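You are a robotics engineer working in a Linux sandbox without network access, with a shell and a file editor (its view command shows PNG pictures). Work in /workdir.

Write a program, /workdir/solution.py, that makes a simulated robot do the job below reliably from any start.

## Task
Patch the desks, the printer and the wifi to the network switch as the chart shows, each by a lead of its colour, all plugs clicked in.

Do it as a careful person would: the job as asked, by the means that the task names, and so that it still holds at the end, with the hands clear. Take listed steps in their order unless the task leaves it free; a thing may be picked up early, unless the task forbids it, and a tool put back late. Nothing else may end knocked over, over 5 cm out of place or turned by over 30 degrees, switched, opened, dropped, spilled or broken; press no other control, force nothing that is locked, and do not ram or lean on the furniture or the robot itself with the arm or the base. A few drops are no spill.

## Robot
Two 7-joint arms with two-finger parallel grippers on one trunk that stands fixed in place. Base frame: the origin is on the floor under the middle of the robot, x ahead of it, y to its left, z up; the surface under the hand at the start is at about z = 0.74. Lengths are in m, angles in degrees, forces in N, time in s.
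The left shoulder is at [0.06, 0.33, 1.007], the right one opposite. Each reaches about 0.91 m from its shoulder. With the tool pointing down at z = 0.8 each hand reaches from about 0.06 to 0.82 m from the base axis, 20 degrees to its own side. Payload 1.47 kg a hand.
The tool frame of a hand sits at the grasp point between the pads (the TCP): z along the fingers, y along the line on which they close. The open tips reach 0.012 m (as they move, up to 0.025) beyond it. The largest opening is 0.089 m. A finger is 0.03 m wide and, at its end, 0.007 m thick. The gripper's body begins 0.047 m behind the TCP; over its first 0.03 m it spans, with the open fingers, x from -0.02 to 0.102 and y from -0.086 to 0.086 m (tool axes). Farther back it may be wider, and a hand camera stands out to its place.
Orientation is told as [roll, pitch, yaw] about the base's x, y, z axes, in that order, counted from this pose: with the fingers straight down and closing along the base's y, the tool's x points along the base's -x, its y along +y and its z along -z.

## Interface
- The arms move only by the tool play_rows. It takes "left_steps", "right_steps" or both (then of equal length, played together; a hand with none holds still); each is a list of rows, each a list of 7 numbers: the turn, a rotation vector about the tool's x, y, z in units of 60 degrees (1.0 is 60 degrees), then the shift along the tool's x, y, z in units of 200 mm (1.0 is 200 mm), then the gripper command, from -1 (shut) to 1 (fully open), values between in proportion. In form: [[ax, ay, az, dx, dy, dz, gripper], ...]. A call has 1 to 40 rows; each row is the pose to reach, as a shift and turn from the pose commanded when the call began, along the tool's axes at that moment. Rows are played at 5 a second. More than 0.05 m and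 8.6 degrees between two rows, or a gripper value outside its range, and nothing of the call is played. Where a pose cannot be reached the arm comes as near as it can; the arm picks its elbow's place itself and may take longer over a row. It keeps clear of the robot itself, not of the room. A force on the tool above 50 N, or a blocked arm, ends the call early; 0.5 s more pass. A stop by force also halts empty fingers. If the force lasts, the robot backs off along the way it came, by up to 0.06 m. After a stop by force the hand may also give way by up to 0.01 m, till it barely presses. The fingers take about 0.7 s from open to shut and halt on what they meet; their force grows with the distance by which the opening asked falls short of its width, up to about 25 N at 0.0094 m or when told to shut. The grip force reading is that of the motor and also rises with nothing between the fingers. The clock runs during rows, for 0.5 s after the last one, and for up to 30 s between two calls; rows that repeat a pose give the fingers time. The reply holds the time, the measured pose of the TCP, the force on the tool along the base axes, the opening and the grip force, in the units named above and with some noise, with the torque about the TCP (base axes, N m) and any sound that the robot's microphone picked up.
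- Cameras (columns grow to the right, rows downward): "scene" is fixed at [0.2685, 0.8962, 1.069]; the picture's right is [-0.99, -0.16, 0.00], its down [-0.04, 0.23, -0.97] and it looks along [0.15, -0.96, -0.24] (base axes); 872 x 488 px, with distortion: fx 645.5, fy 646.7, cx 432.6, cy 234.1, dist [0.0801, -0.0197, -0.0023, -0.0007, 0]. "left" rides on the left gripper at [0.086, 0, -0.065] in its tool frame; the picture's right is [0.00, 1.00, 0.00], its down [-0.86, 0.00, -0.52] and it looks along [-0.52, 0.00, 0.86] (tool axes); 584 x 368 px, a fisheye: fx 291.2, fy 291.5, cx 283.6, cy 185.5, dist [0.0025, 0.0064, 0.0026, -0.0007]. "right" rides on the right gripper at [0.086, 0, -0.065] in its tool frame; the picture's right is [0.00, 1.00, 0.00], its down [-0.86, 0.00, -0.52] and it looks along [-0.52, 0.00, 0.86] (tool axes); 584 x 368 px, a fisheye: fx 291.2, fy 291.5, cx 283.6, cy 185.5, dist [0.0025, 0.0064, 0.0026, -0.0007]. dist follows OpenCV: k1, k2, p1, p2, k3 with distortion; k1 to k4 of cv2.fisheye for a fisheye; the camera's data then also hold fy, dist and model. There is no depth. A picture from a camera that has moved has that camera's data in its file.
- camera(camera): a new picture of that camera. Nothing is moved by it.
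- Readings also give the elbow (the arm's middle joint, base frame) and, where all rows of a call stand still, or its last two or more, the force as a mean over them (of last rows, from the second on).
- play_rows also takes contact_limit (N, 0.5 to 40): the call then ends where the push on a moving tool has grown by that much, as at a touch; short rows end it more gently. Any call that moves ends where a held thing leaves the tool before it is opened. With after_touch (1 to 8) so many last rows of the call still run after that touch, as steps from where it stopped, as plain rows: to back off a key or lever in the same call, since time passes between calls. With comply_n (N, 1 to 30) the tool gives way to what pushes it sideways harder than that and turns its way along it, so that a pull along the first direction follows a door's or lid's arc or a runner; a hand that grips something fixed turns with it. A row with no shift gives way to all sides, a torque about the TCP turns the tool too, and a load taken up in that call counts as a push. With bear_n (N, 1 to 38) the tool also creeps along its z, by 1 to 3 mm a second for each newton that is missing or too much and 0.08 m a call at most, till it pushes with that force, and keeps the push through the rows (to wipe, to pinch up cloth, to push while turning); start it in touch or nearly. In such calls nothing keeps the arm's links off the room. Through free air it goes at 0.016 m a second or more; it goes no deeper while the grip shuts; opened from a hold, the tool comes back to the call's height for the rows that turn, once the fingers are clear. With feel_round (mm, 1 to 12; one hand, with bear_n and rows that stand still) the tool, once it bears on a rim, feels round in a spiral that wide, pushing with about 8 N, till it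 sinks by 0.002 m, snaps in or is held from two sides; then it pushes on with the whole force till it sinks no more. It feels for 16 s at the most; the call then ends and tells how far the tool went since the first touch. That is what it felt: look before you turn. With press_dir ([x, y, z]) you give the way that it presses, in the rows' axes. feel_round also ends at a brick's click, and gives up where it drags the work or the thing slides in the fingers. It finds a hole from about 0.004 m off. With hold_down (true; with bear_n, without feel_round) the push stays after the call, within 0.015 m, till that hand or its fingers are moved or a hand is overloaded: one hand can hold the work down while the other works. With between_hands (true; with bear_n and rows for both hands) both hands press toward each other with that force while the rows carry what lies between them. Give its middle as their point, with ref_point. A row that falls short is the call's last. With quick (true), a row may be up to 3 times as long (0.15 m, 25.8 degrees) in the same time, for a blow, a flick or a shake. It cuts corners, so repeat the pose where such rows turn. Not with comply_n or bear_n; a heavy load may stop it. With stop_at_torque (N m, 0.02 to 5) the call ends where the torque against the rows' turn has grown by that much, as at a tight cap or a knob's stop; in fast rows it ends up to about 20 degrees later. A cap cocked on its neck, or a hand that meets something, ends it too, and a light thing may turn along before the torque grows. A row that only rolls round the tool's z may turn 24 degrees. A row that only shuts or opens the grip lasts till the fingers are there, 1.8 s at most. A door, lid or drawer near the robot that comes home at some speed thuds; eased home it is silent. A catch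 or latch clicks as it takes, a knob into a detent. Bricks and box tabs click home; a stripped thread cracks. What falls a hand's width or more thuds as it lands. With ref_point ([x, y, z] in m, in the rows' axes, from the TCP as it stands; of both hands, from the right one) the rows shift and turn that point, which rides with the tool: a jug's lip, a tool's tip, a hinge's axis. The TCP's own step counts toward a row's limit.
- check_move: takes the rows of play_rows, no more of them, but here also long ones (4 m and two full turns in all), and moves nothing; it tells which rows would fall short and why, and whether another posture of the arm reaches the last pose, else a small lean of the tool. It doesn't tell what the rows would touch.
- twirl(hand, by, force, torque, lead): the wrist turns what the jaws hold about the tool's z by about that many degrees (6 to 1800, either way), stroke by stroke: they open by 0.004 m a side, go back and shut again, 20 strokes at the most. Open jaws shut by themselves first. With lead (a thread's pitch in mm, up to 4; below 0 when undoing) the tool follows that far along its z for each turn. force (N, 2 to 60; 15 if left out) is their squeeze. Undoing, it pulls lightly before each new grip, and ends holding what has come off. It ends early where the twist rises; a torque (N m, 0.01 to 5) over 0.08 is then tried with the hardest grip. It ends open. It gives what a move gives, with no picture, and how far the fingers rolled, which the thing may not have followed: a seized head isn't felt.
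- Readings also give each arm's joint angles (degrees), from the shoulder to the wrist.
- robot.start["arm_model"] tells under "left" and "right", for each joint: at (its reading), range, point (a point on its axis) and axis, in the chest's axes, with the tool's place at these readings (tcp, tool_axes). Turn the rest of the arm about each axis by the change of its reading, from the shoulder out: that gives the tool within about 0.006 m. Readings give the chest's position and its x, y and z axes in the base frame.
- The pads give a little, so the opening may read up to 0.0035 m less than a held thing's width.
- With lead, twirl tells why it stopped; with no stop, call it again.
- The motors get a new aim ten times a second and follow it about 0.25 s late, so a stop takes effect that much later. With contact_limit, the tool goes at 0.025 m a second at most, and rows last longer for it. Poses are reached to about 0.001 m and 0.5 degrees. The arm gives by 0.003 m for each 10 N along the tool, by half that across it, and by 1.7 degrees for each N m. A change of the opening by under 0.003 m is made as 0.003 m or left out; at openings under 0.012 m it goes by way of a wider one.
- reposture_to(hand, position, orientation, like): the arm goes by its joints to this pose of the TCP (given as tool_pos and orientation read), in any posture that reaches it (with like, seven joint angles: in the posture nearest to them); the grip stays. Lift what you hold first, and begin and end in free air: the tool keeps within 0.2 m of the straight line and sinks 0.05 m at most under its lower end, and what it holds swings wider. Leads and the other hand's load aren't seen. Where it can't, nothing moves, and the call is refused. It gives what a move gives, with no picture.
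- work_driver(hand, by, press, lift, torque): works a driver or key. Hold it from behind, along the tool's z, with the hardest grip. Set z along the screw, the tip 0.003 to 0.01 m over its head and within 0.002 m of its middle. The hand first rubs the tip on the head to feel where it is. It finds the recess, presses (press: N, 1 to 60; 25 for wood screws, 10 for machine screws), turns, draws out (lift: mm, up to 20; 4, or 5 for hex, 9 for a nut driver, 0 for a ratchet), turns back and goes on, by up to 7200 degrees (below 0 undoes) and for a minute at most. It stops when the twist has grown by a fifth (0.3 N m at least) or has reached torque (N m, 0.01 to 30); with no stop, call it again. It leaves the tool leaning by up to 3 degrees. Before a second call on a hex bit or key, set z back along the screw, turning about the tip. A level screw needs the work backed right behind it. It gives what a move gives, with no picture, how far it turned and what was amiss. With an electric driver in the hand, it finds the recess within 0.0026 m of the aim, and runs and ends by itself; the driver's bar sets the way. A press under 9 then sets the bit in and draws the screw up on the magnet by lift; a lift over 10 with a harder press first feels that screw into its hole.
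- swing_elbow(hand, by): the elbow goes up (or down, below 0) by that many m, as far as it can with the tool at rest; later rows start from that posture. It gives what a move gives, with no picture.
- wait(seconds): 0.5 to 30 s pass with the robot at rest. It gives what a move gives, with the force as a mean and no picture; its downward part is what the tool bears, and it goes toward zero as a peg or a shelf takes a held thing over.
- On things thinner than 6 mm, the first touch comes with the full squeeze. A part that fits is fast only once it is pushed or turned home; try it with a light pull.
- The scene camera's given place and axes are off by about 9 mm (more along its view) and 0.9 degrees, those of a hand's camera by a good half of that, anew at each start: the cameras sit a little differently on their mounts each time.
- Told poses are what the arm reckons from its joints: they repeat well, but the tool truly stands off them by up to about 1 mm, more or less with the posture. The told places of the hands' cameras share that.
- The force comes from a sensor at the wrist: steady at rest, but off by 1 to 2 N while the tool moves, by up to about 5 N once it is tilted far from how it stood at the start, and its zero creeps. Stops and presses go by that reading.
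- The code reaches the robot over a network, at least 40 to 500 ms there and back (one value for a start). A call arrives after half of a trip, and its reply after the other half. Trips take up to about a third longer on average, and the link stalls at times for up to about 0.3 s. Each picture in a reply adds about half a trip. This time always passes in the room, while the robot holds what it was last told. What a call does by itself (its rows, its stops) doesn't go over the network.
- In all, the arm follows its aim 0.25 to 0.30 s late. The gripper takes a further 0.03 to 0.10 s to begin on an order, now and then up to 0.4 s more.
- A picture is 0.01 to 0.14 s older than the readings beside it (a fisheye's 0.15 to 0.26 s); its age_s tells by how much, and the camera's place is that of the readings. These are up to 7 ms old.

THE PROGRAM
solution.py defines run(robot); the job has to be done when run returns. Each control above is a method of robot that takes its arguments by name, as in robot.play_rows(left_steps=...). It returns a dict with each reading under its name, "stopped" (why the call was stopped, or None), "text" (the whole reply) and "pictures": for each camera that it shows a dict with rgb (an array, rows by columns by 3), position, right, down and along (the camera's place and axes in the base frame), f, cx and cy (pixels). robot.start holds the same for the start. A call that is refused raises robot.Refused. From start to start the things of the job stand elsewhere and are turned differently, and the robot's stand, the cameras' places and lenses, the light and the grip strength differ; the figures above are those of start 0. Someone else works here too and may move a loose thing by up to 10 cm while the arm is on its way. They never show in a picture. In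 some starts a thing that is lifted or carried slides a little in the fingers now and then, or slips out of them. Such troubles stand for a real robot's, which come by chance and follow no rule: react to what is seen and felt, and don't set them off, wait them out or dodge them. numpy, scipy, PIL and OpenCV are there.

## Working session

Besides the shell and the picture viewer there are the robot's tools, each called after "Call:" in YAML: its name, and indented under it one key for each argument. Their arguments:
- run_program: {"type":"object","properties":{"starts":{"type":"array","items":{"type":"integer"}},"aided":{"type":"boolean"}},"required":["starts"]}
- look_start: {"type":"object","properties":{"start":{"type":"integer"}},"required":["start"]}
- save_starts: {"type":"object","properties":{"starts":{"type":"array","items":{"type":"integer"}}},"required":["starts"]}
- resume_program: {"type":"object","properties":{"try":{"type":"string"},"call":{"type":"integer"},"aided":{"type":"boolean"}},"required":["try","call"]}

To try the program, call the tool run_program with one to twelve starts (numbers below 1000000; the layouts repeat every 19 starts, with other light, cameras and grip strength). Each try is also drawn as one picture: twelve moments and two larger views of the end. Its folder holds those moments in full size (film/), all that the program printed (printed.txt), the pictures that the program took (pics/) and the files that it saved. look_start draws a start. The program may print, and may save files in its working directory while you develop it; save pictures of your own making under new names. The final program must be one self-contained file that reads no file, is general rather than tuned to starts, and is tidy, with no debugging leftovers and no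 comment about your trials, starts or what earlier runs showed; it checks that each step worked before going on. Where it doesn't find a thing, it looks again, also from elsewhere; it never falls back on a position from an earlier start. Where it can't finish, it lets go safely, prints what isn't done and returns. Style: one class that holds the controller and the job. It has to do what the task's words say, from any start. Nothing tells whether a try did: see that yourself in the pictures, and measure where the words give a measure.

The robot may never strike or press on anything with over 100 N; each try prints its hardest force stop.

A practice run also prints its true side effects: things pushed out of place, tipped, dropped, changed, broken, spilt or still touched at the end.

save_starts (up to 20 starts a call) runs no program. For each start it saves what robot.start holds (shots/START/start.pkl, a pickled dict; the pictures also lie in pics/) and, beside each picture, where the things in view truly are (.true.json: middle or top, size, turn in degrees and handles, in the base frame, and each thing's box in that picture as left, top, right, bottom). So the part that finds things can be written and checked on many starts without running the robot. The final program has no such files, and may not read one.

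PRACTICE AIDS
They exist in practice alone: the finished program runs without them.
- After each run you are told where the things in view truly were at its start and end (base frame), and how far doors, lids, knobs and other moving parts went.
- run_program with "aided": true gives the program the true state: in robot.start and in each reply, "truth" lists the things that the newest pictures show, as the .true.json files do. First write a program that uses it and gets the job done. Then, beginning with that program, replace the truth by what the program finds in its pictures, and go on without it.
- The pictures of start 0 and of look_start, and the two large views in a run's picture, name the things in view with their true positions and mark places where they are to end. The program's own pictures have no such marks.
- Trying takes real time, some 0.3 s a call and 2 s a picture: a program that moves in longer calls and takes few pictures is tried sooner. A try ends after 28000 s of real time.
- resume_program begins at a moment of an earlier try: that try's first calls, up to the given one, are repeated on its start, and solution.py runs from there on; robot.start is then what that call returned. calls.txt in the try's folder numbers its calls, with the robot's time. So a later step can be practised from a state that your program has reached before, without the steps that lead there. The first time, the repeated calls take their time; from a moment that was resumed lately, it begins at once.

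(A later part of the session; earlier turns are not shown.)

View /workdir/tmp/a.png

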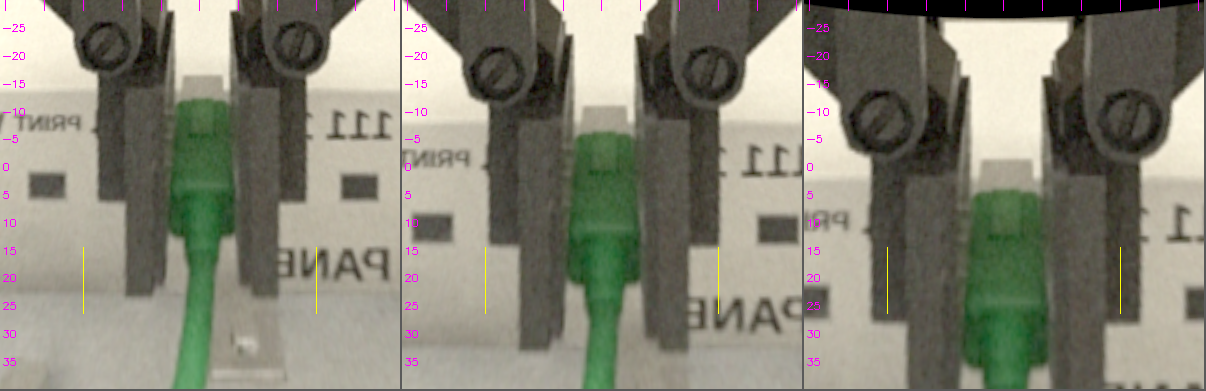

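```bash
cd /workdir; wc -l src/*.py; cat src/a_head.py; cat ed.py; cat build.sh
```

```text
  252 src/a_head.py
   60 src/b_chart.py
  334 src/c_leads.py
   79 src/d_plan.py
  686 src/e_job.py
  106 src/z_dev.py
 1517 total
"""Patch the panel to the network switch as the chart shows.

The hand cameras are calibrated on the two rows of ports and the chart is read.
Then, plug by plug, the bench is surveyed, the leads are traced, and a plug is
measured from close by, picked up and pushed home until it clicks. A plug that is
covered, out of reach or on its side is first moved to a clear spot.
"""
import contextlib
import functools
import itertools
from types import SimpleNamespace

import cv2
import numpy as np
from scipy.ndimage import gaussian_filter1d, map_coordinates
from scipy.optimize import least_squares, linear_sum_assignment
from scipy.spatial.transform import Rotation

HANDS = ("left", "right")
SIDE = {"left": 1, "right": -1}
OTHER = {"left": "right", "right": "left"}
BOX_OF = {"left": "panel", "right": "switch"}
COLOURS = ("blue", "green", "yellow", "red")
UP = np.array([0.0, 0.0, 1.0])

# The equipment. Lengths are in m, angles in degrees, forces in N.
TABLE_Z = 0.74
PORTS = 8
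PORT_PITCH = 0.028
PORT_HEIGHT = 0.040                     # above the table
BOX_SIZE = (0.085, 0.25, 0.075)         # depth, width, height
RACK = np.array([[-0.30, -0.70, 0.0], [-0.05, -0.45, 0.22]])    # corners, from the boxes' middle
BODY = np.array([0.025, 0.014, 0.012])  # a plug's coloured body: length, width, height
NOSE_TIP = 0.027                        # ahead of the body's middle
BOOT_END = 0.022                        # behind it
SEATED_DEPTH = 0.0125                   # of the nose's tip in a port
CORD_LENGTH = 0.42
CORD_STEP = 0.006                       # between the points of a traced cord

# The robot.
SHOULDER = np.array([0.06, 0.33])
REACH = 0.70                            # from the shoulder, with the fingers down
FULL_OPENING = 0.089
LOOK_OPENING = 0.014                    # the fingers hide least when nearly shut
TIP_LENGTH = 0.0245                     # from the TCP to the nearly shut finger tips
CAMERA_IN_TOOL = np.array([0.086, 0.0, -0.065])
ELBOW_UP = [0.0, 0.0, 0.0, 110.0, 0.0, 90.0, -130.0]     # joint angles
WRIST = 0.27                            # behind the TCP
SPREAD = 0.155                          # between the two plugs as the second is taken
LEAN = 20                               # of the first hand, away from the second
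SWING_Z = 0.82
CARRY_Z = 0.855
TRAVEL_Z = 0.90
HANGING_Z = 0.97                        # a lead held by both plugs is off the table

# A plug's aim at a port: its nose's depth, left and up, and its roll and pitch.
INWARD = np.array([1.0, 0, 0, 0, 0])
SAG = np.array([0, 0, -0.43, 0, 170])   # of the arm under a push, for each m that it lags
SEARCH = np.array([(0, left * 0.002, up * 0.0025, roll * 5, pitch * 6) for left, up, roll, pitch in (
    (0, 0, 0, 0), (0, 1, 0, 0), (0, 0, 0, 1), (0, 0, 0, -1), (0, -1, 0, 0), (0, 2, 0, 0), (1, 0, 0, 0), (-1, 0, 0, 0),
    (0, -2, 0, 0), (0, 0, 1, 0), (0, 0, -1, 0), (0, 0, 0, 2), (0, 0, 0, -2), (0, 3, 0, 0),
    (1, 1, 0, 0), (-1, 1, 0, 0), (1, -1, 0, 0), (-1, -1, 0, 0))])


# ---------------------------------------------------------------- geometry

def tool_axes(roll=0.0, pitch=0.0, yaw=0.0):
    """The tool's axes, as columns, for an orientation as the robot tells it."""
    turn = Rotation.from_euler("xyz", [roll, pitch, yaw], degrees=True)
    return turn.as_matrix() @ np.diag([-1.0, 1.0, -1.0])


def wrap(angle):
    return (angle + 180) % 360 - 180


def direction(heading):
    """The level unit vector of a heading."""
    return np.array([np.cos(np.radians(heading)), np.sin(np.radians(heading)), 0.0])


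def heading_of(vector):
    return np.degrees(np.arctan2(vector[1], vector[0]))


def turned(pose, centre, angle):
    """A pose turned about the vertical through a centre."""
    offset = Rotation.from_euler("z", angle, degrees=True).apply([*(pose[:2] - centre[:2]), 0])
    return np.array([*(centre[:2] + offset[:2]), *pose[2:5], pose[5] + angle])


def at_height(pose, z):
    return np.array([*pose[:2], z, *pose[3:]])


def lattice(*axes):
    """All combinations of the values along each axis, one to a row."""
    return np.stack(np.meshgrid(*axes, indexing="ij"), -1).reshape(-1, len(axes))


def port_place(box, port, right=0.0, down=0.0):
    """A point on a box's face, counted from the middle of one of its ports."""
    across, down = np.broadcast_arrays((port - (PORTS - 1) / 2) * PORT_PITCH + right, down)
    return box[:3] - across[..., None] * direction(box[3] + 90) - down[..., None] * UP


def inside_box(box, points, margin=0.0):
    """Whether points lie in a box, given by the middle of its ports and its heading."""
    offset = points - box[:3]
    depth, across = offset @ direction(box[3]), offset @ direction(box[3] + 90)
    return ((depth > -margin) & (depth < BOX_SIZE[0] + margin)
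            & (np.abs(across) < BOX_SIZE[1] / 2 + margin)
            & (offset[..., 2] < BOX_SIZE[2] - PORT_HEIGHT + margin))


# ---------------------------------------------------------------- cameras

def make_view(picture, mount=None):
    """A hand camera's picture, its place corrected by the mount's shift and turn."""
    left, _, right = np.linalg.svd(np.array([picture[k] for k in ("right", "down", "along")]).T)
    view = SimpleNamespace(
        rgb=np.asarray(picture["rgb"], np.float32), told_axes=left @ right,
        told_centre=np.array(picture["position"], float), dist=np.array(picture["dist"]),
        focal=np.array([picture["f"], picture["fy"]]),
        middle=np.array([picture["cx"], picture["cy"]]))
    return remount(view, np.zeros(6) if mount is None else mount)


def remount(view, mount):
    view.centre = view.told_centre + view.told_axes @ mount[:3]
    view.axes = view.told_axes @ Rotation.from_rotvec(mount[3:]).as_matrix()
    return view


def project(view, points):
    """The fisheye pixels of points in the base frame."""
    local = (points - view.centre) @ view.axes
    radius = np.hypot(local[..., 0], local[..., 1])
    angle = np.arctan2(radius, local[..., 2])
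    bent = angle * np.polyval([*view.dist[::-1], 1.0], angle * angle)
    return local[..., :2] * (bent / np.maximum(radius, 1e-9))[..., None] * view.focal + view.middle


def lookup(image, pixels):
    """An image's values at any array of (column, row) places; zero outside it."""
    flat = pixels.reshape(-1, 2).astype(np.float32)
    padded = np.pad(flat, ((0, -len(flat) % 1024), (0, 0))).reshape(-1, 1024, 2)
    values = cv2.remap(image, padded, None, cv2.INTER_LINEAR)
    return values.reshape(-1, *image.shape[2:])[:len(flat)].reshape(pixels.shape[:-1] + image.shape[2:])


def brightness(view, points):
    """The picture's red and green at points; blue would drown the switch's print."""
    return lookup(view.rgb, project(view, points))[..., :2].mean(-1)


# ---------------------------------------------------------------- ports

def port_template(kind, cell, blur):
    """A port: dark on the white panel, a bright frame on the dark switch."""
    fine = 8
    across, up = (np.abs(np.arange(-n * fine - fine // 2, n * fine + fine // 2) + 0.5) * cell / fine
                  for n in (round(0.011 / cell), round(0.009 / cell)))
    outside = np.maximum(across[None] - 0.007, up[:, None] - 0.005)
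    if kind == "panel":
        shades = np.where(outside < 0, 0.0, 1.0)
    else:
        shades = np.select([outside < -0.0003, outside < 0.0005], [0.25, 1.0], 0.0)
    shades = cv2.resize(shades.astype(np.float32), None, fx=1 / fine, fy=1 / fine,
                        interpolation=cv2.INTER_AREA)
    return cv2.GaussianBlur(shades, (0, 0), blur / cell)


def find_box(view, kind):
    """Search a picture for a row of ports; give the match and the box's rough place."""
    cell, level = 0.001, TABLE_Z + PORT_HEIGHT
    ys, zs = view.centre[1] + 0.4 - cell * np.arange(800), level + 0.02 - cell * np.arange(40)
    grid_y, grid_z = np.meshgrid(ys, zs)
    step = round(PORT_PITCH / cell)
    best = (-1.0, None)
    for x in np.arange(view.centre[0] + 0.12, view.centre[0] + 0.5, 0.008):
        face = brightness(view, np.stack([np.full_like(grid_y, x), grid_y, grid_z], -1))
        template = port_template(kind, cell, np.hypot(x - view.centre[0], view.centre[2] - level) / view.focal[0])
        match = cv2.dilate(cv2.matchTemplate(face, template, cv2.TM_CCOEFF_NORMED), np.ones((5, 3), np.uint8))
        width = match.shape[1] - (PORTS - 1) * step
        comb = sum(match[:, k * step:k * step + width] for k in range(PORTS)) / PORTS
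        row, column = np.unravel_index(comb.argmax(), comb.shape)
        if comb[row, column] > best[0]:
            y = ys[column + template.shape[1] // 2] - (PORTS - 1) / 2 * PORT_PITCH
            ray = np.array([x, y, zs[row + template.shape[0] // 2]]) - view.centre
            best = (comb[row, column], np.append(view.centre + ray * (level - view.centre[2]) / ray[2], 0.0))
    return best


def measure_ports(view, box, kind, search):
    """The pixels of the ports that a picture shows well, near where they are expected."""
    cell = 0.0004
    right, down = (cell * np.arange(-n, n + 1) for n in (round((h + search) / cell) for h in (0.011, 0.009)))
    found = []
    for port in range(PORTS):
        place = port_place(box, port)
        pixel, sight = project(view, place), place - view.centre
        distance = np.linalg.norm(sight)
        if np.any(np.abs(pixel - view.middle) > view.middle - 20) or sight @ direction(box[3]) < 0.45 * distance:
            continue
        face = brightness(view, port_place(box, port, right[None], down[:, None]))
        match = cv2.matchTemplate(face, port_template(kind, cell, distance / view.focal[0]), cv2.TM_CCOEFF_NORMED)
        row, column = np.unravel_index(match.argmax(), match.shape)
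        if match[row, column] < (0.9 if kind == "panel" else 0.6) \
                or not (0 < row < match.shape[0] - 1 and 0 < column < match.shape[1] - 1):
            continue
        shift = []
        for line, k in ((match[row], column), (match[:, column], row)):
            before, peak, after = line[k - 1:k + 2]
            shift.append(cell * (k - (len(line) - 1) / 2 + 0.5 * (before - after) / min(before - 2 * peak + after, -1e-9)))
        found.append((port, project(view, port_place(box, port, *shift))))
    return found


def calibrate(views, boxes, mounts):
    """Fit the boxes' places and the cameras' mounts to the ports in the views.

    Gives the boxes, the mounts and how many ports of each box agree with the fit.
    """
    def unpack(values):
        return dict(zip(boxes, values[:8].reshape(2, 4))), dict(zip(HANDS, values[8:].reshape(2, 6)))

    def misses(values):
        placed, mounted = unpack(values)
        return [project(remount(view, mounted[view.hand]), port_place(placed[kind], ports)) - pixels
                for view, kind, ports, pixels in seen]

    def residuals(values):
        miss = np.concatenate([np.zeros((0, 2)), *misses(values)]).ravel()
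        return np.concatenate([
            miss / (1 + (miss / (search * 250)) ** 2) ** 0.25,
            (values[8:].reshape(2, 6) / np.repeat([0.004, 0.007], 3)).ravel(),
            (values[[2, 6]] - TABLE_Z - PORT_HEIGHT) / 0.0001, values[[3, 7]] / 0.3])

    values = np.concatenate([*boxes.values(), *mounts.values()])
    for search in (0.012, 0.008, 0.004):
        placed, mounted = unpack(values)
        seen = []
        for view, kind in itertools.product(views, boxes):
            found = measure_ports(remount(view, mounted[view.hand]), placed[kind], kind, search)
            if len(found) >= 3:
                seen.append((view, kind, *map(np.array, zip(*found))))
        values = least_squares(residuals, values, x_scale="jac").x
    agreed = dict.fromkeys(boxes, 0)
    for (_, kind, _, _), miss in zip(seen, misses(values)):
        agreed[kind] += int(np.sum(np.linalg.norm(miss, axis=1) < 2.0))
    return (*unpack(values), agreed)
def sub(f, a, b):
    s=open(f).read(); assert s.count(a)==1, (f, a, s.count(a)); open(f,'w').write(s.replace(a,b))
def between(f, a, b, new):
    s=open(f).read(); i=s.index(a); j=s.index(b,i); open(f,'w').write(s[:i]+new+s[j:])
A,B,C,D,E,Z=['/workdir/src/'+n+'.py' for n in ('a_head','b_chart','c_leads','d_plan','e_job','z_dev')]
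#!/bin/bash
# ./build.sh [final]
cd /workdir
cat src/[a-y]_*.py > tmp/final.py
if [ "$1" = final ]; then cp tmp/final.py solution.py; else cat tmp/final.py src/z_dev.py > solution.py; fi
cat tmp/final.py src/z_dev.py > tmp/dev.py
python3 -m py_compile solution.py && wc -l solution.py
```

```bash
cd /workdir; sed -n 1,420p src/e_job.py
```

```text
# ---------------------------------------------------------------- the controller and the job

class Patcher:
    """Moves the two arms and patches the leads.

    A tool pose is x, y, z, roll, pitch and yaw; its yaw counts on past half a turn.
    """

    def __init__(self, robot):
        self.robot, self.reply, self.sounds = robot, robot.start, ""
        self.pose = {hand: np.zeros(6) for hand in HANDS}
        self.pose = {hand: self.measured(hand) for hand in HANDS}
        self.opening = dict.fromkeys(HANDS, LOOK_OPENING)
        self.mounts = {hand: np.zeros(6) for hand in HANDS}
        self.boxes, self.middle, self.labels, self.jobs = {}, None, {}, []
        self.tried = []         # places of earlier grasps that did not patch a lead
        self.in_hand = None     # where the lead that is being worked on was last laid

    # ------------------------------------------------------------ moving

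    def measured(self, hand):
        pose = np.array([*self.reply[f"{hand}_tool_pos"], *self.reply[f"{hand}_orientation"]], float)
        pose[5] = self.pose[hand][5] + wrap(pose[5] - self.pose[hand][5])
        return pose

    def force(self, hand):
        return np.array(self.reply[f"{hand}_ft_force"], float)

    def width(self, hand):
        return self.reply[f"{hand}_opening"]

    def row(self, hand, pose):
        axes = tool_axes(*self.pose[hand][3:])
        turn = Rotation.from_matrix(axes.T @ tool_axes(*pose[3:])).as_rotvec(degrees=True)
        shift = axes.T @ (pose[:3] - self.pose[hand][:3])
        return [*map(float, turn / 60), *map(float, shift / 0.2), 2 * self.opening[hand] / FULL_OPENING - 1]

    def move(self, routes, step=0.045, hold=1, pressing=False, **limits):
        """Take the hands through their poses in straight lines; false if they were stopped.

        Unless a hand is pressing, and so stands off its aim, its pose is then read anew.
        """
        stops = np.array([[self.pose[hand], *route, *route[-1:] * (max(map(len, routes.values())) - len(route))]
                          for hand, route in routes.items()]).swapaxes(0, 1)
        path = []
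        for start, end in itertools.pairwise(stops):
            count = np.linalg.norm((end - start).reshape(-1, 2, 3), axis=-1) / [step, 8]
            path += list(np.linspace(start, end, int(np.ceil(max(count.max(), 1))) + 1)[1:])
        path = np.array(path + path[-1:] * hold)
        self.sounds = ""
        for first in range(0, len(path), 20):
            parts = dict(zip(routes, path[first:first + 20].swapaxes(0, 1)))
            self.reply = self.robot.play_rows(
                **{f"{hand}_steps": [self.row(hand, pose) for pose in part] for hand, part in parts.items()}, **limits)
            self.sounds += " ".join(line for line in self.reply["text"].splitlines() if "heard" in line)
            for hand, part in parts.items():
                self.pose[hand] = part[-1]
            if self.reply["stopped"]:
                break
        if self.reply["stopped"] or not pressing:
            self.pose.update({hand: self.measured(hand) for hand in routes})
        return not self.reply["stopped"]

    def go(self, hand, *route, **options):
        return self.move({hand: route}, **options)

    def grip(self, hand, opening):
        self.opening[hand] = opening
        self.go(hand, self.pose[hand], hold=0, pressing=True)

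    def holding(self, hand):
        return self.opening[hand] == 0 and self.width(hand) > 0.002

    def carry(self, routes):
        """Move gently among the leads; if something catches, go a little back and give false."""
        for poses in zip(*routes.values()):
            starts = dict(self.pose)
            if not self.move({hand: [pose] for hand, pose in zip(routes, poses)}, step=0.02, hold=0, contact_limit=4):
                backs = {hand: starts[hand] - self.pose[hand] for hand in routes}
                self.move({hand: [self.pose[hand] + back * 0.02 / max(np.linalg.norm(back[:3]), 0.02)]
                           for hand, back in backs.items()}, step=0.01, hold=0)
                return False
        return True

    def rise(self, hand):
        """Take the empty hand up out of the leads, trying to each side if a cord clings to it."""
        for aside in (0, 90, -90, 180):
            if self.carry({hand: [at_height(self.pose[hand], max(self.pose[hand][2], CARRY_Z))]}):
                return
            pose = self.pose[hand] + [*(0.02 * direction(aside)), 0, 0, 0]
            if self.gripper_clear(pose):
                self.carry({hand: [pose]})

    def lower(self, hand, pose):
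        """Go gently down to a pose, or till something is touched and then a little back."""
        if not self.go(hand, pose, step=0.004, hold=0, contact_limit=3):
            self.go(hand, self.pose[hand] + [0, 0, 0.0008, 0, 0, 0], hold=0)

    def parking(self, hand):
        return np.array([0.36, SIDE[hand] * 0.42, 1.06, 0, 0, SIDE[hand] * 60])

    def park(self):
        """Take both hands aside and raise the elbows, which creep outward as the arms work."""
        self.move({hand: [at_height(self.pose[hand], max(self.pose[hand][2], TRAVEL_Z + 0.1)), self.parking(hand)]
                   for hand in HANDS})
        for hand in HANDS:
            if np.abs(np.array(self.reply[f"{hand}_joint angles"])[[2, 4]]).max() > 15:
                pose = [*map(float, self.parking(hand))]
                with contextlib.suppress(self.robot.Refused):
                    self.reply = self.robot.reposture_to(hand=hand, position=pose[:3], orientation=pose[3:], like=ELBOW_UP)
                self.pose[hand] = self.measured(hand)

    def gripper_clear(self, pose, margin=0.003):
        """Whether the gripper keeps off the boxes and the file rack at a pose."""
        points = pose[:3] + gripper_points() @ tool_axes(*pose[3:]).T
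        in_rack = np.all((points - self.middle > RACK[0]) & (points - self.middle < RACK[1]), axis=1)
        return not (in_rack.any() or any(inside_box(box, points, margin).any() for box in self.boxes.values()))

    def can_stand(self, hand, pose):
        """Whether a hand can go to a pose, beside the other one if that is holding a plug."""
        return (reaches(hand, pose) and self.gripper_clear(pose)
                and (not self.holding(OTHER[hand]) or hands_apart(hand, pose, self.pose[OTHER[hand]])))

    # ------------------------------------------------------------ looking

    def look(self, hand):
        view = make_view(self.robot.camera(camera=hand)["pictures"][hand], self.mounts[hand])
        view.hand, view.opening = hand, self.width(hand)
        return view

    def look_at_leads(self, hand):
        return add_layers(self.look(hand), self.boxes, self.middle, self.measured(hand))

    def camera_pose(self, centre, pitch, yaw=0.0):
        """The tool pose that puts the hand's camera at a place."""
        return np.array([*(centre - tool_axes(0, pitch, yaw) @ CAMERA_IN_TOOL), 0, pitch, yaw])

    def find_boxes(self):
        """Find the panel and the switch, calibrate the cameras on them and note their labels."""
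        for back, aside in ((0, 0), (0.06, 0.08), (0.06, -0.08), (0.12, 0)):
            self.move({hand: [[0.42 - back, 0.04 + aside + SIDE[hand] * 0.16, 0.96, 0, -30, 0]] for hand in HANDS}, hold=2)
            views = [self.look(hand) for hand in HANDS]
            matches, boxes = zip(*[find_box(view, BOX_OF[view.hand]) for view in views])
            if matches[0] < 0.7 or matches[1] < 0.4 or boxes[0][1] - boxes[1][1] < 0.9 * BOX_SIZE[1]:
                continue
            boxes = dict(zip(HANDS, boxes))
            for distance, pitch, yaw in ((0.20, -30, 0), (0.19, -25, 22), (0.19, -25, -15), (0.19, -5, 0)):
                sight = tool_axes(0, pitch - 20, yaw)[:, 2]
                self.move({hand: [self.camera_pose(boxes[hand][:3] - distance * sight, pitch, yaw)] for hand in HANDS}, hold=2)
                views += [self.look(hand) for hand in HANDS]
                if len(views) == 4:
                    boxes = {view.hand: find_box(view, BOX_OF[view.hand])[1] for view in views[2:]}
            boxes, mounts, agreed = calibrate(views, {BOX_OF[hand]: boxes[hand] for hand in HANDS}, self.mounts)
            if min(agreed.values()) >= 2 * PORTS:
                self.boxes, self.mounts = boxes, mounts
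                self.middle = (boxes["panel"][:3] + boxes["switch"][:3]) / 2 - PORT_HEIGHT * UP
                for hand, kind in BOX_OF.items():
                    close = [remount(view, mounts[hand]) for view in views[2:] if view.hand == hand]
                    self.labels[kind] = port_labels(close, boxes[kind], kind)
                return True
        return False

    def find_jobs(self):
        """Read the chart behind the boxes until two pictures agree."""
        readings = []
        for hand, aside, height, pitch in (("left", 0, 0.35, -54), ("left", 0.03, 0.34, -58), ("left", -0.03, 0.37, -50),
                                           ("right", 0, 0.35, -54), ("right", -0.03, 0.34, -58), ("right", 0.03, 0.37, -50)):
            self.move({other: [self.parking(other)] for other in HANDS if other != hand})
            self.go(hand, [*(self.middle + [-0.10, aside, height]), 0, pitch, 0], hold=2)
            jobs = read_chart(self.look(hand), self.middle, self.labels)
            if jobs and jobs in readings:
                self.jobs = jobs
                break
            readings.append(jobs)
        return bool(self.jobs)

    def map_from(self, views):
        arcs = [self.arc(job) for job in self.jobs if len(job.seated) == 2]
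        return map_bench(views, self.middle, arcs)

    def survey(self, attempt):
        """Map the leads from ten places over the bench, which shift from one attempt to the next."""
        shift = 0.02 * min(attempt, 1) * direction(135 * attempt) - [0.01, 0.01, 0] * np.sign([attempt] * 3)
        self.opening = dict.fromkeys(HANDS, LOOK_OPENING)
        self.park()
        views = []
        for x, y, pitch in ((-0.07, 0.35, 13), (-0.20, 0.25, -6), (-0.13, 0.13, 20), (-0.34, 0.13, 6), (-0.29, 0.31, 10)):
            poses = {}
            for hand in HANDS:
                centre = self.middle + (shift + [x, y, 0.29]) * [1, SIDE[hand], 1]
                centre[0] = min(centre[0], REACH - 0.08)
                bearing = SIDE[hand] * heading_of(centre[:2] + [0.08, 0] - SHOULDER * [1, SIDE[hand]])
                poses[hand] = [self.camera_pose(centre, pitch, SIDE[hand] * max(bearing + 5, 0))]
            self.move(poses, hold=2)
            views += [self.look_at_leads(hand) for hand in HANDS]
        return self.map_from(views)

    def look_round(self, hand, pose):
        """Map the surroundings of a grasp with one hand's camera."""
        poses = [self.camera_pose(np.array([*(pose[:2] + 0.085 * direction(pose[5] + side)[:2]), TABLE_Z + 0.23]), 0, pose[5])
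                 - [*(0.04 * direction(pose[5])), 0, 0, 0] for side in (0, 60, 120, 180, -120, -60)]
        poses = [at_height(pose, TRAVEL_Z), *filter(functools.partial(self.can_stand, hand), poses)]
        views = []
        for k in np.unique(np.linspace(0, len(poses) - 1, 4).round().astype(int)):
            self.go(hand, poses[k], hold=2)
            views.append(self.look_at_leads(hand))
        return self.map_from(views)

    def port(self, job, kind):
        return port_place(self.boxes[kind], job.ports[kind])

    def arc(self, job):
        return arc_outline([self.port(job, kind) for kind in self.boxes])

    def seated_pose(self, job, kind):
        heading = self.boxes[kind][3]
        return np.array([*(self.port(job, kind) - (NOSE_TIP - SEATED_DEPTH) * direction(heading)), 0, 0, heading])

    def seated_poses(self, colour):
        return [self.seated_pose(job, kind) for job in self.jobs if job.colour == colour for kind in job.seated]

    def check_seated(self, bench):
        """Reopen the ports that are seen to have lost their plugs."""
        for job in self.jobs:
            for kind in list(job.seated):
                body = self.seated_pose(job, kind)[:3] + lattice([-0.008, -0.004, 0.0], [-0.003, 0.003], [0.0])
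                sights = [colours_at(view, body) for view in bench.views if len(steep_part(view, body))]
                shown = [colours.sum(-1).mean() for colours, seen in sights if seen.all()]
                if len(shown) >= 2 and np.median(shown) < 0.25:
                    job.seated.remove(kind)

    def find_leads(self, bench):
        """The leads that are still to be patched; one that is seated at one end has its job."""
        leads = []
        for colour in range(len(COLOURS)):
            jobs = [job for job in self.jobs if job.colour == colour]
            count = sum(2 - len(job.seated) for job in jobs)
            if not count:
                continue
            plugs = find_plugs(bench, colour, count, self.seated_poses(colour))
            anchors = [SimpleNamespace(colour=colour, pose=self.seated_pose(job, *job.seated), job=job)
                       for job in jobs if len(job.seated) == 1]
            for plug, other in pair_plugs(bench, anchors + plugs, len(plugs) == count):
                lead = make_lead(plug, other)
                lead.job = getattr(plug, "job", None)
                if lead.job:
                    lead.plugs = {hand: other for hand in HANDS if BOX_OF[hand] not in lead.job.seated}
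                if not hasattr(other, "job"):
                    leads.append(lead)
        return leads

    # ------------------------------------------------------------ planning

    def ill_luck(self, pose):
        return 0.6 * sum(np.linalg.norm(pose[:2] - place) < 0.012 for place in self.tried)

    def stances(self, hand, place, heading):
        """The half turns and poses with which a hand can close on a thing lying along a heading."""
        for flip in (0, SIDE[hand] * 180):
            pose = np.array([*place, 0, 0, wrap(heading) + flip])
            if self.can_stand(hand, pose):
                yield flip, pose

    def plan_grasp(self, bench, hand, plug):
        """A hand's best grasp on a plug, or none if the fingers have no room."""
        grasps = []
        for (back, back_cost), (depth, depth_cost) in itertools.product(
                ((0.0085, 0), (0.0045, 0.15), (0.0125, 0.1)), ((0.004, 0), (0.0015, 0.3))):
            place = plug.pose[:3] - back * direction(plug.pose[5]) + (TIP_LENGTH - depth) * UP
            for (flip, pose), (opening, opening_cost) in itertools.product(
                    self.stances(hand, place, plug.pose[5]), ((0.028, 0), (0.023, 0.1), (0.019, 0.3))):
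                risk = clutter(bench, pose, opening, BODY[1]) / 150 + self.ill_luck(pose)
                if risk < 1:
                    grasps.append(SimpleNamespace(
                        hand=hand, plug=plug, flip=flip, pose=pose, opening=opening, back=back, depth=depth,
                        cost=risk + back_cost + depth_cost + opening_cost + 0.4 * bool(flip)))
        return min(grasps, key=lambda grasp: grasp.cost, default=None)

    def plan_swing(self, first, second, bend):
        """The route that takes the first plug up and aside, its hand leaning out of the second one's way."""
        hand, side = first.hand, SIDE[first.hand]
        route = [at_height(first.pose, SWING_Z) + [*(0.012 * direction(heading_of(bend - first.pose[:2]))), 0, 0, 0]]
        coming = 0.8 * at_height(second.pose, TRAVEL_Z) + 0.2 * self.parking(second.hand)
        for angle in range(0, 91, 5):
            route.append(turned(route[0], bend, side * angle) - [0, 0, 0, 0, 0, 0.5 * side * angle])
            end = leaning(route[-1], first, LEAN)
            if not (self.can_stand(hand, route[-1]) and self.can_stand(hand, end)):
                return None
            if (np.linalg.norm(end[:2] - second.pose[:2]) > SPREAD
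                    and all(hands_apart(second.hand, pose, end, 0.035) for pose in (second.pose, coming))):
                return [route[0], route[len(route) // 2], end]
        return None

    def plan_pickup(self, bench, lead):
        """A grasp on each loose plug, and the first plug's swing."""
        if lead.job:
            grasp = self.plan_grasp(bench, *next(iter(lead.plugs.items())))
            return grasp and SimpleNamespace(grasps=[grasp], swing=[], cost=grasp.cost)
        if min(plan_at(bench, bench.off_arcs, plug.pose) for plug in lead.plugs.values()) < 0.01:
            return None
        plans = []
        for hand, plug in lead.plugs.items():
            other = lead.plugs[OTHER[hand]]
            first = self.plan_grasp(bench, hand, plug)
            second = first and self.plan_grasp(without(bench, [plug]), OTHER[hand], other)
            swing = second and self.plan_swing(first, second, lead.bend)
            if swing:
                cost = (first.cost + second.cost + 2 * np.linalg.norm((swing[-1] - swing[0])[:2])
                        + underneath(bench, plug.cord[:-8], other.cord[:-8]))
                plans.append(SimpleNamespace(grasps=[first, second], swing=swing, cost=cost))
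        return min(plans, key=lambda plan: plan.cost, default=None)

    def cord_holds(self, bench, cord, indices):
        """The grasps on a cord at these of its points, away from the patched leads."""
        heights = cord_heights(bench, cord)
        for k in indices:
            if np.isnan(heights[k]) or plan_at(bench, bench.off_arcs, cord[k]) < 0.025:
                continue
            heading = heading_of(cord[k - 2] - cord[k + 2])
            bend = abs(wrap(heading_of(cord[k - 3] - cord[k]) - heading_of(cord[k] - cord[k + 3])))
            for hand, aside in itertools.product(HANDS, (0, 0.0025, -0.0025)):
                place = [*cord[k], max(heights[k] - 0.005, TABLE_Z - 0.001) + TIP_LENGTH] + aside * direction(heading + 90)
                for flip, pose in self.stances(hand, place, heading):
                    cost = (clutter(bench, pose, 0.014, 0.008) / 150 + self.ill_luck(pose) + bend / 60 + 40 * abs(aside)
                            + 0.3 * bool(flip) - 0.5 * SIDE[hand] * pose[1])
                    yield SimpleNamespace(hand=hand, pose=pose, opening=0.014, index=k, cost=cost)

    def can_follow(self, hand, route):
        return all(self.can_stand(hand, pose) for pose in [*route, at_height(route[-1], TABLE_Z + TIP_LENGTH)])

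    def plan_shift(self, bench, lead):
        """How to move one of a lead's plugs, by its cord, a little away from the other."""
        plans = []
        for taker, plug in lead.plugs.items():
            room = room_plan(without(bench, [plug]))
            for hold, angle in itertools.product(self.cord_holds(bench, plug.cord, range(3, 14, 2)), range(6, 31, 4)):
                lifted = at_height(hold.pose, hold.pose[2] + 0.025)
                route = [lifted, turned(lifted, lead.bend, SIDE[taker] * angle)]
                end = turned(plug.pose, lead.bend, SIDE[taker] * angle)
                gap = np.linalg.norm(end[:2] - lead.plugs[OTHER[taker]].pose[:2])
                cost = hold.cost + 0.04 * hold.index + 3 * cramp(bench, room, end[[0, 1, 5]]) + 10 * abs(gap - 0.07)
                plans.append(SimpleNamespace(hold=hold, route=route, cost=cost))
        return next((plan for plan in sorted(plans, key=lambda plan: plan.cost) if self.can_follow(plan.hold.hand, plan.route)), None)

    def stages(self):
        """Where two plugs can lie side by side, by x, y and heading, for both hands to take them; and how ill that suits."""
        stages, costs = [], []
        for x, y, heading in lattice(np.arange(-0.27, -0.07, 0.015), np.arange(-0.33, 0.33, 0.02), np.arange(-60, 61, 15)):
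            middle = np.array([*(self.middle[:2] + [x, y]), TABLE_Z + TIP_LENGTH])
            bend = middle - 0.215 * direction(heading)
            if bend[0] < self.middle[0] - 0.365 or abs(bend[1] - self.middle[1]) > 0.38:
                continue
            flips = [min((abs(flip) for flip, _ in self.stances(hand, middle + [0.015, -SIDE[hand] * 0.015, 0], heading - SIDE[hand] * 10)),
                         default=np.inf) for hand in HANDS]
            if max(flips) < np.inf:
                stages.append([*middle[:2], heading])
                costs.append(sum(flips) / 450 + (heading / 60) ** 2 / 2 + 15 * max(self.middle[0] - 0.335 - bend[0], 0))
        return np.array(stages), np.array(costs)

    def plan_draw(self, bench, lead):
        """How to draw a lead by its bend to a stage: round its plugs, straight on with them trailing, and round again."""
        rest = without(bench, lead.plugs.values())
        room, floor = room_plan(rest), room_plan(rest, 0.012)
        start = np.mean([plug.pose[:2] for plug in lead.plugs.values()], axis=0)
        stages, costs = self.stages
        across = np.radians(stages[:, 2] + 90)
        beside = 0.02 * np.column_stack([np.cos(across), np.sin(across), 0 * across])
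        ways = stages[:, :2] - start
        lengths, trailing = np.linalg.norm(ways, axis=1), np.degrees(np.arctan2(-ways[:, 1], -ways[:, 0]))
        paths = start + np.linspace(0.1, 1, 12)[:, None] * ways[:, None]
        turns = wrap(trailing - heading_of(start - lead.bend))
        costs = (costs + 3 * (cramp(bench, room, stages + beside) + cramp(bench, room, stages - beside))
                 + lengths * (2 + 12 * np.mean(plan_at(bench, floor, paths) < 0.022, axis=1))
                 + (np.abs(turns) + np.abs(wrap(stages[:, 2] - trailing))) / 150 + 30 * np.maximum(0.05 - lengths, 0)
                 + 100 * np.maximum(0.045 - plan_at(bench, bench.off_arcs, stages), 0))
        holds = list(self.cord_holds(bench, lead.cord, range(15, len(lead.cord) - 15, 2)))
        for hold in holds:
            hold.cost += 0.06 * abs(hold.index - len(lead.cord) / 2)
        holds.sort(key=lambda hold: -hold.cost)
        holds = {(hold.hand, hold.pose[5] // 60, 2 * hold.index // len(lead.cord)): hold for hold in holds}.values()
        for hold, k in sorted(itertools.product(holds, np.argsort(costs)[:60]), key=lambda pair: pair[0].cost + costs[pair[1]]):
            lifted = at_height(hold.pose, TABLE_Z + 0.06)
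            route = [turned(lifted, start, part * turns[k]) for part in (0, 0.33, 0.67, 1)]
            drawn = route[-1] + [*ways[k], 0, 0, 0, 0]
            route += [turned(drawn, stages[k], part * wrap(stages[k, 2] - trailing[k])) for part in (0, 0.33, 0.67, 1)]
            if self.can_follow(hold.hand, route):
                return SimpleNamespace(hold=hold, route=route, cost=hold.cost + costs[k])
        return None

    def plan_move(self, bench, lead):
        """A lead that cannot be picked up has its plugs parted if they touch; else it is drawn into the clear."""
        places = np.array([plug.pose[:2] for plug in lead.plugs.values()])
        touching = np.linalg.norm(places[0] - places[1]) < 0.028 and plan_at(bench, bench.off_arcs, places).min() > 0.01
        return (touching and self.plan_shift(bench, lead)) or self.plan_draw(bench, lead)

    def job_for(self, lead):
        """A lead's own job, or else the widest open one of its colour, whose cord will cover least."""
        jobs = [job for job in self.jobs if job.colour == lead.colour and not job.seated]
        return lead.job or max(jobs, key=lambda job: np.ptp(self.arc(job)[:, 1]), default=None)

    def rank(self, bench, leads):
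        """Order the leads: first the one in hand, then those that patched cords will cover, the top ones first."""
        off_zone = distances(bench, zone_plan(bench, [self.arc(job) for job in self.jobs]))
        for lead in leads:
            lead.pickup = self.plan_pickup(bench, lead)
            places = np.array([plug.pose[:2] for plug in lead.plugs.values()])
            exposed = plan_at(bench, off_zone, places).min() < 0.02
            in_hand = self.in_hand is not None and np.linalg.norm(lead.cord - self.in_hand, axis=1).min() < 0.025
            lead.cost = ((lead.pickup.cost if lead.pickup else 1) - 10 * bool(lead.job) - 4 * in_hand
                         - exposed * (3 + 5 * (np.ptp(self.arc(self.job_for(lead))[:, 1]) - 0.25))
                         + 1.5 * sum(max(underneath(bench, lead.cord, other.cord), 0) for other in leads if other is not lead)
                         + 0.7 * sum(np.linalg.norm(lead.cord - place, axis=1).min() < 0.012 for place in self.tried))
        return sorted(leads, key=lambda lead: lead.cost)

    # ------------------------------------------------------------ handling

    def approach(self, hand, pose, opening):
```

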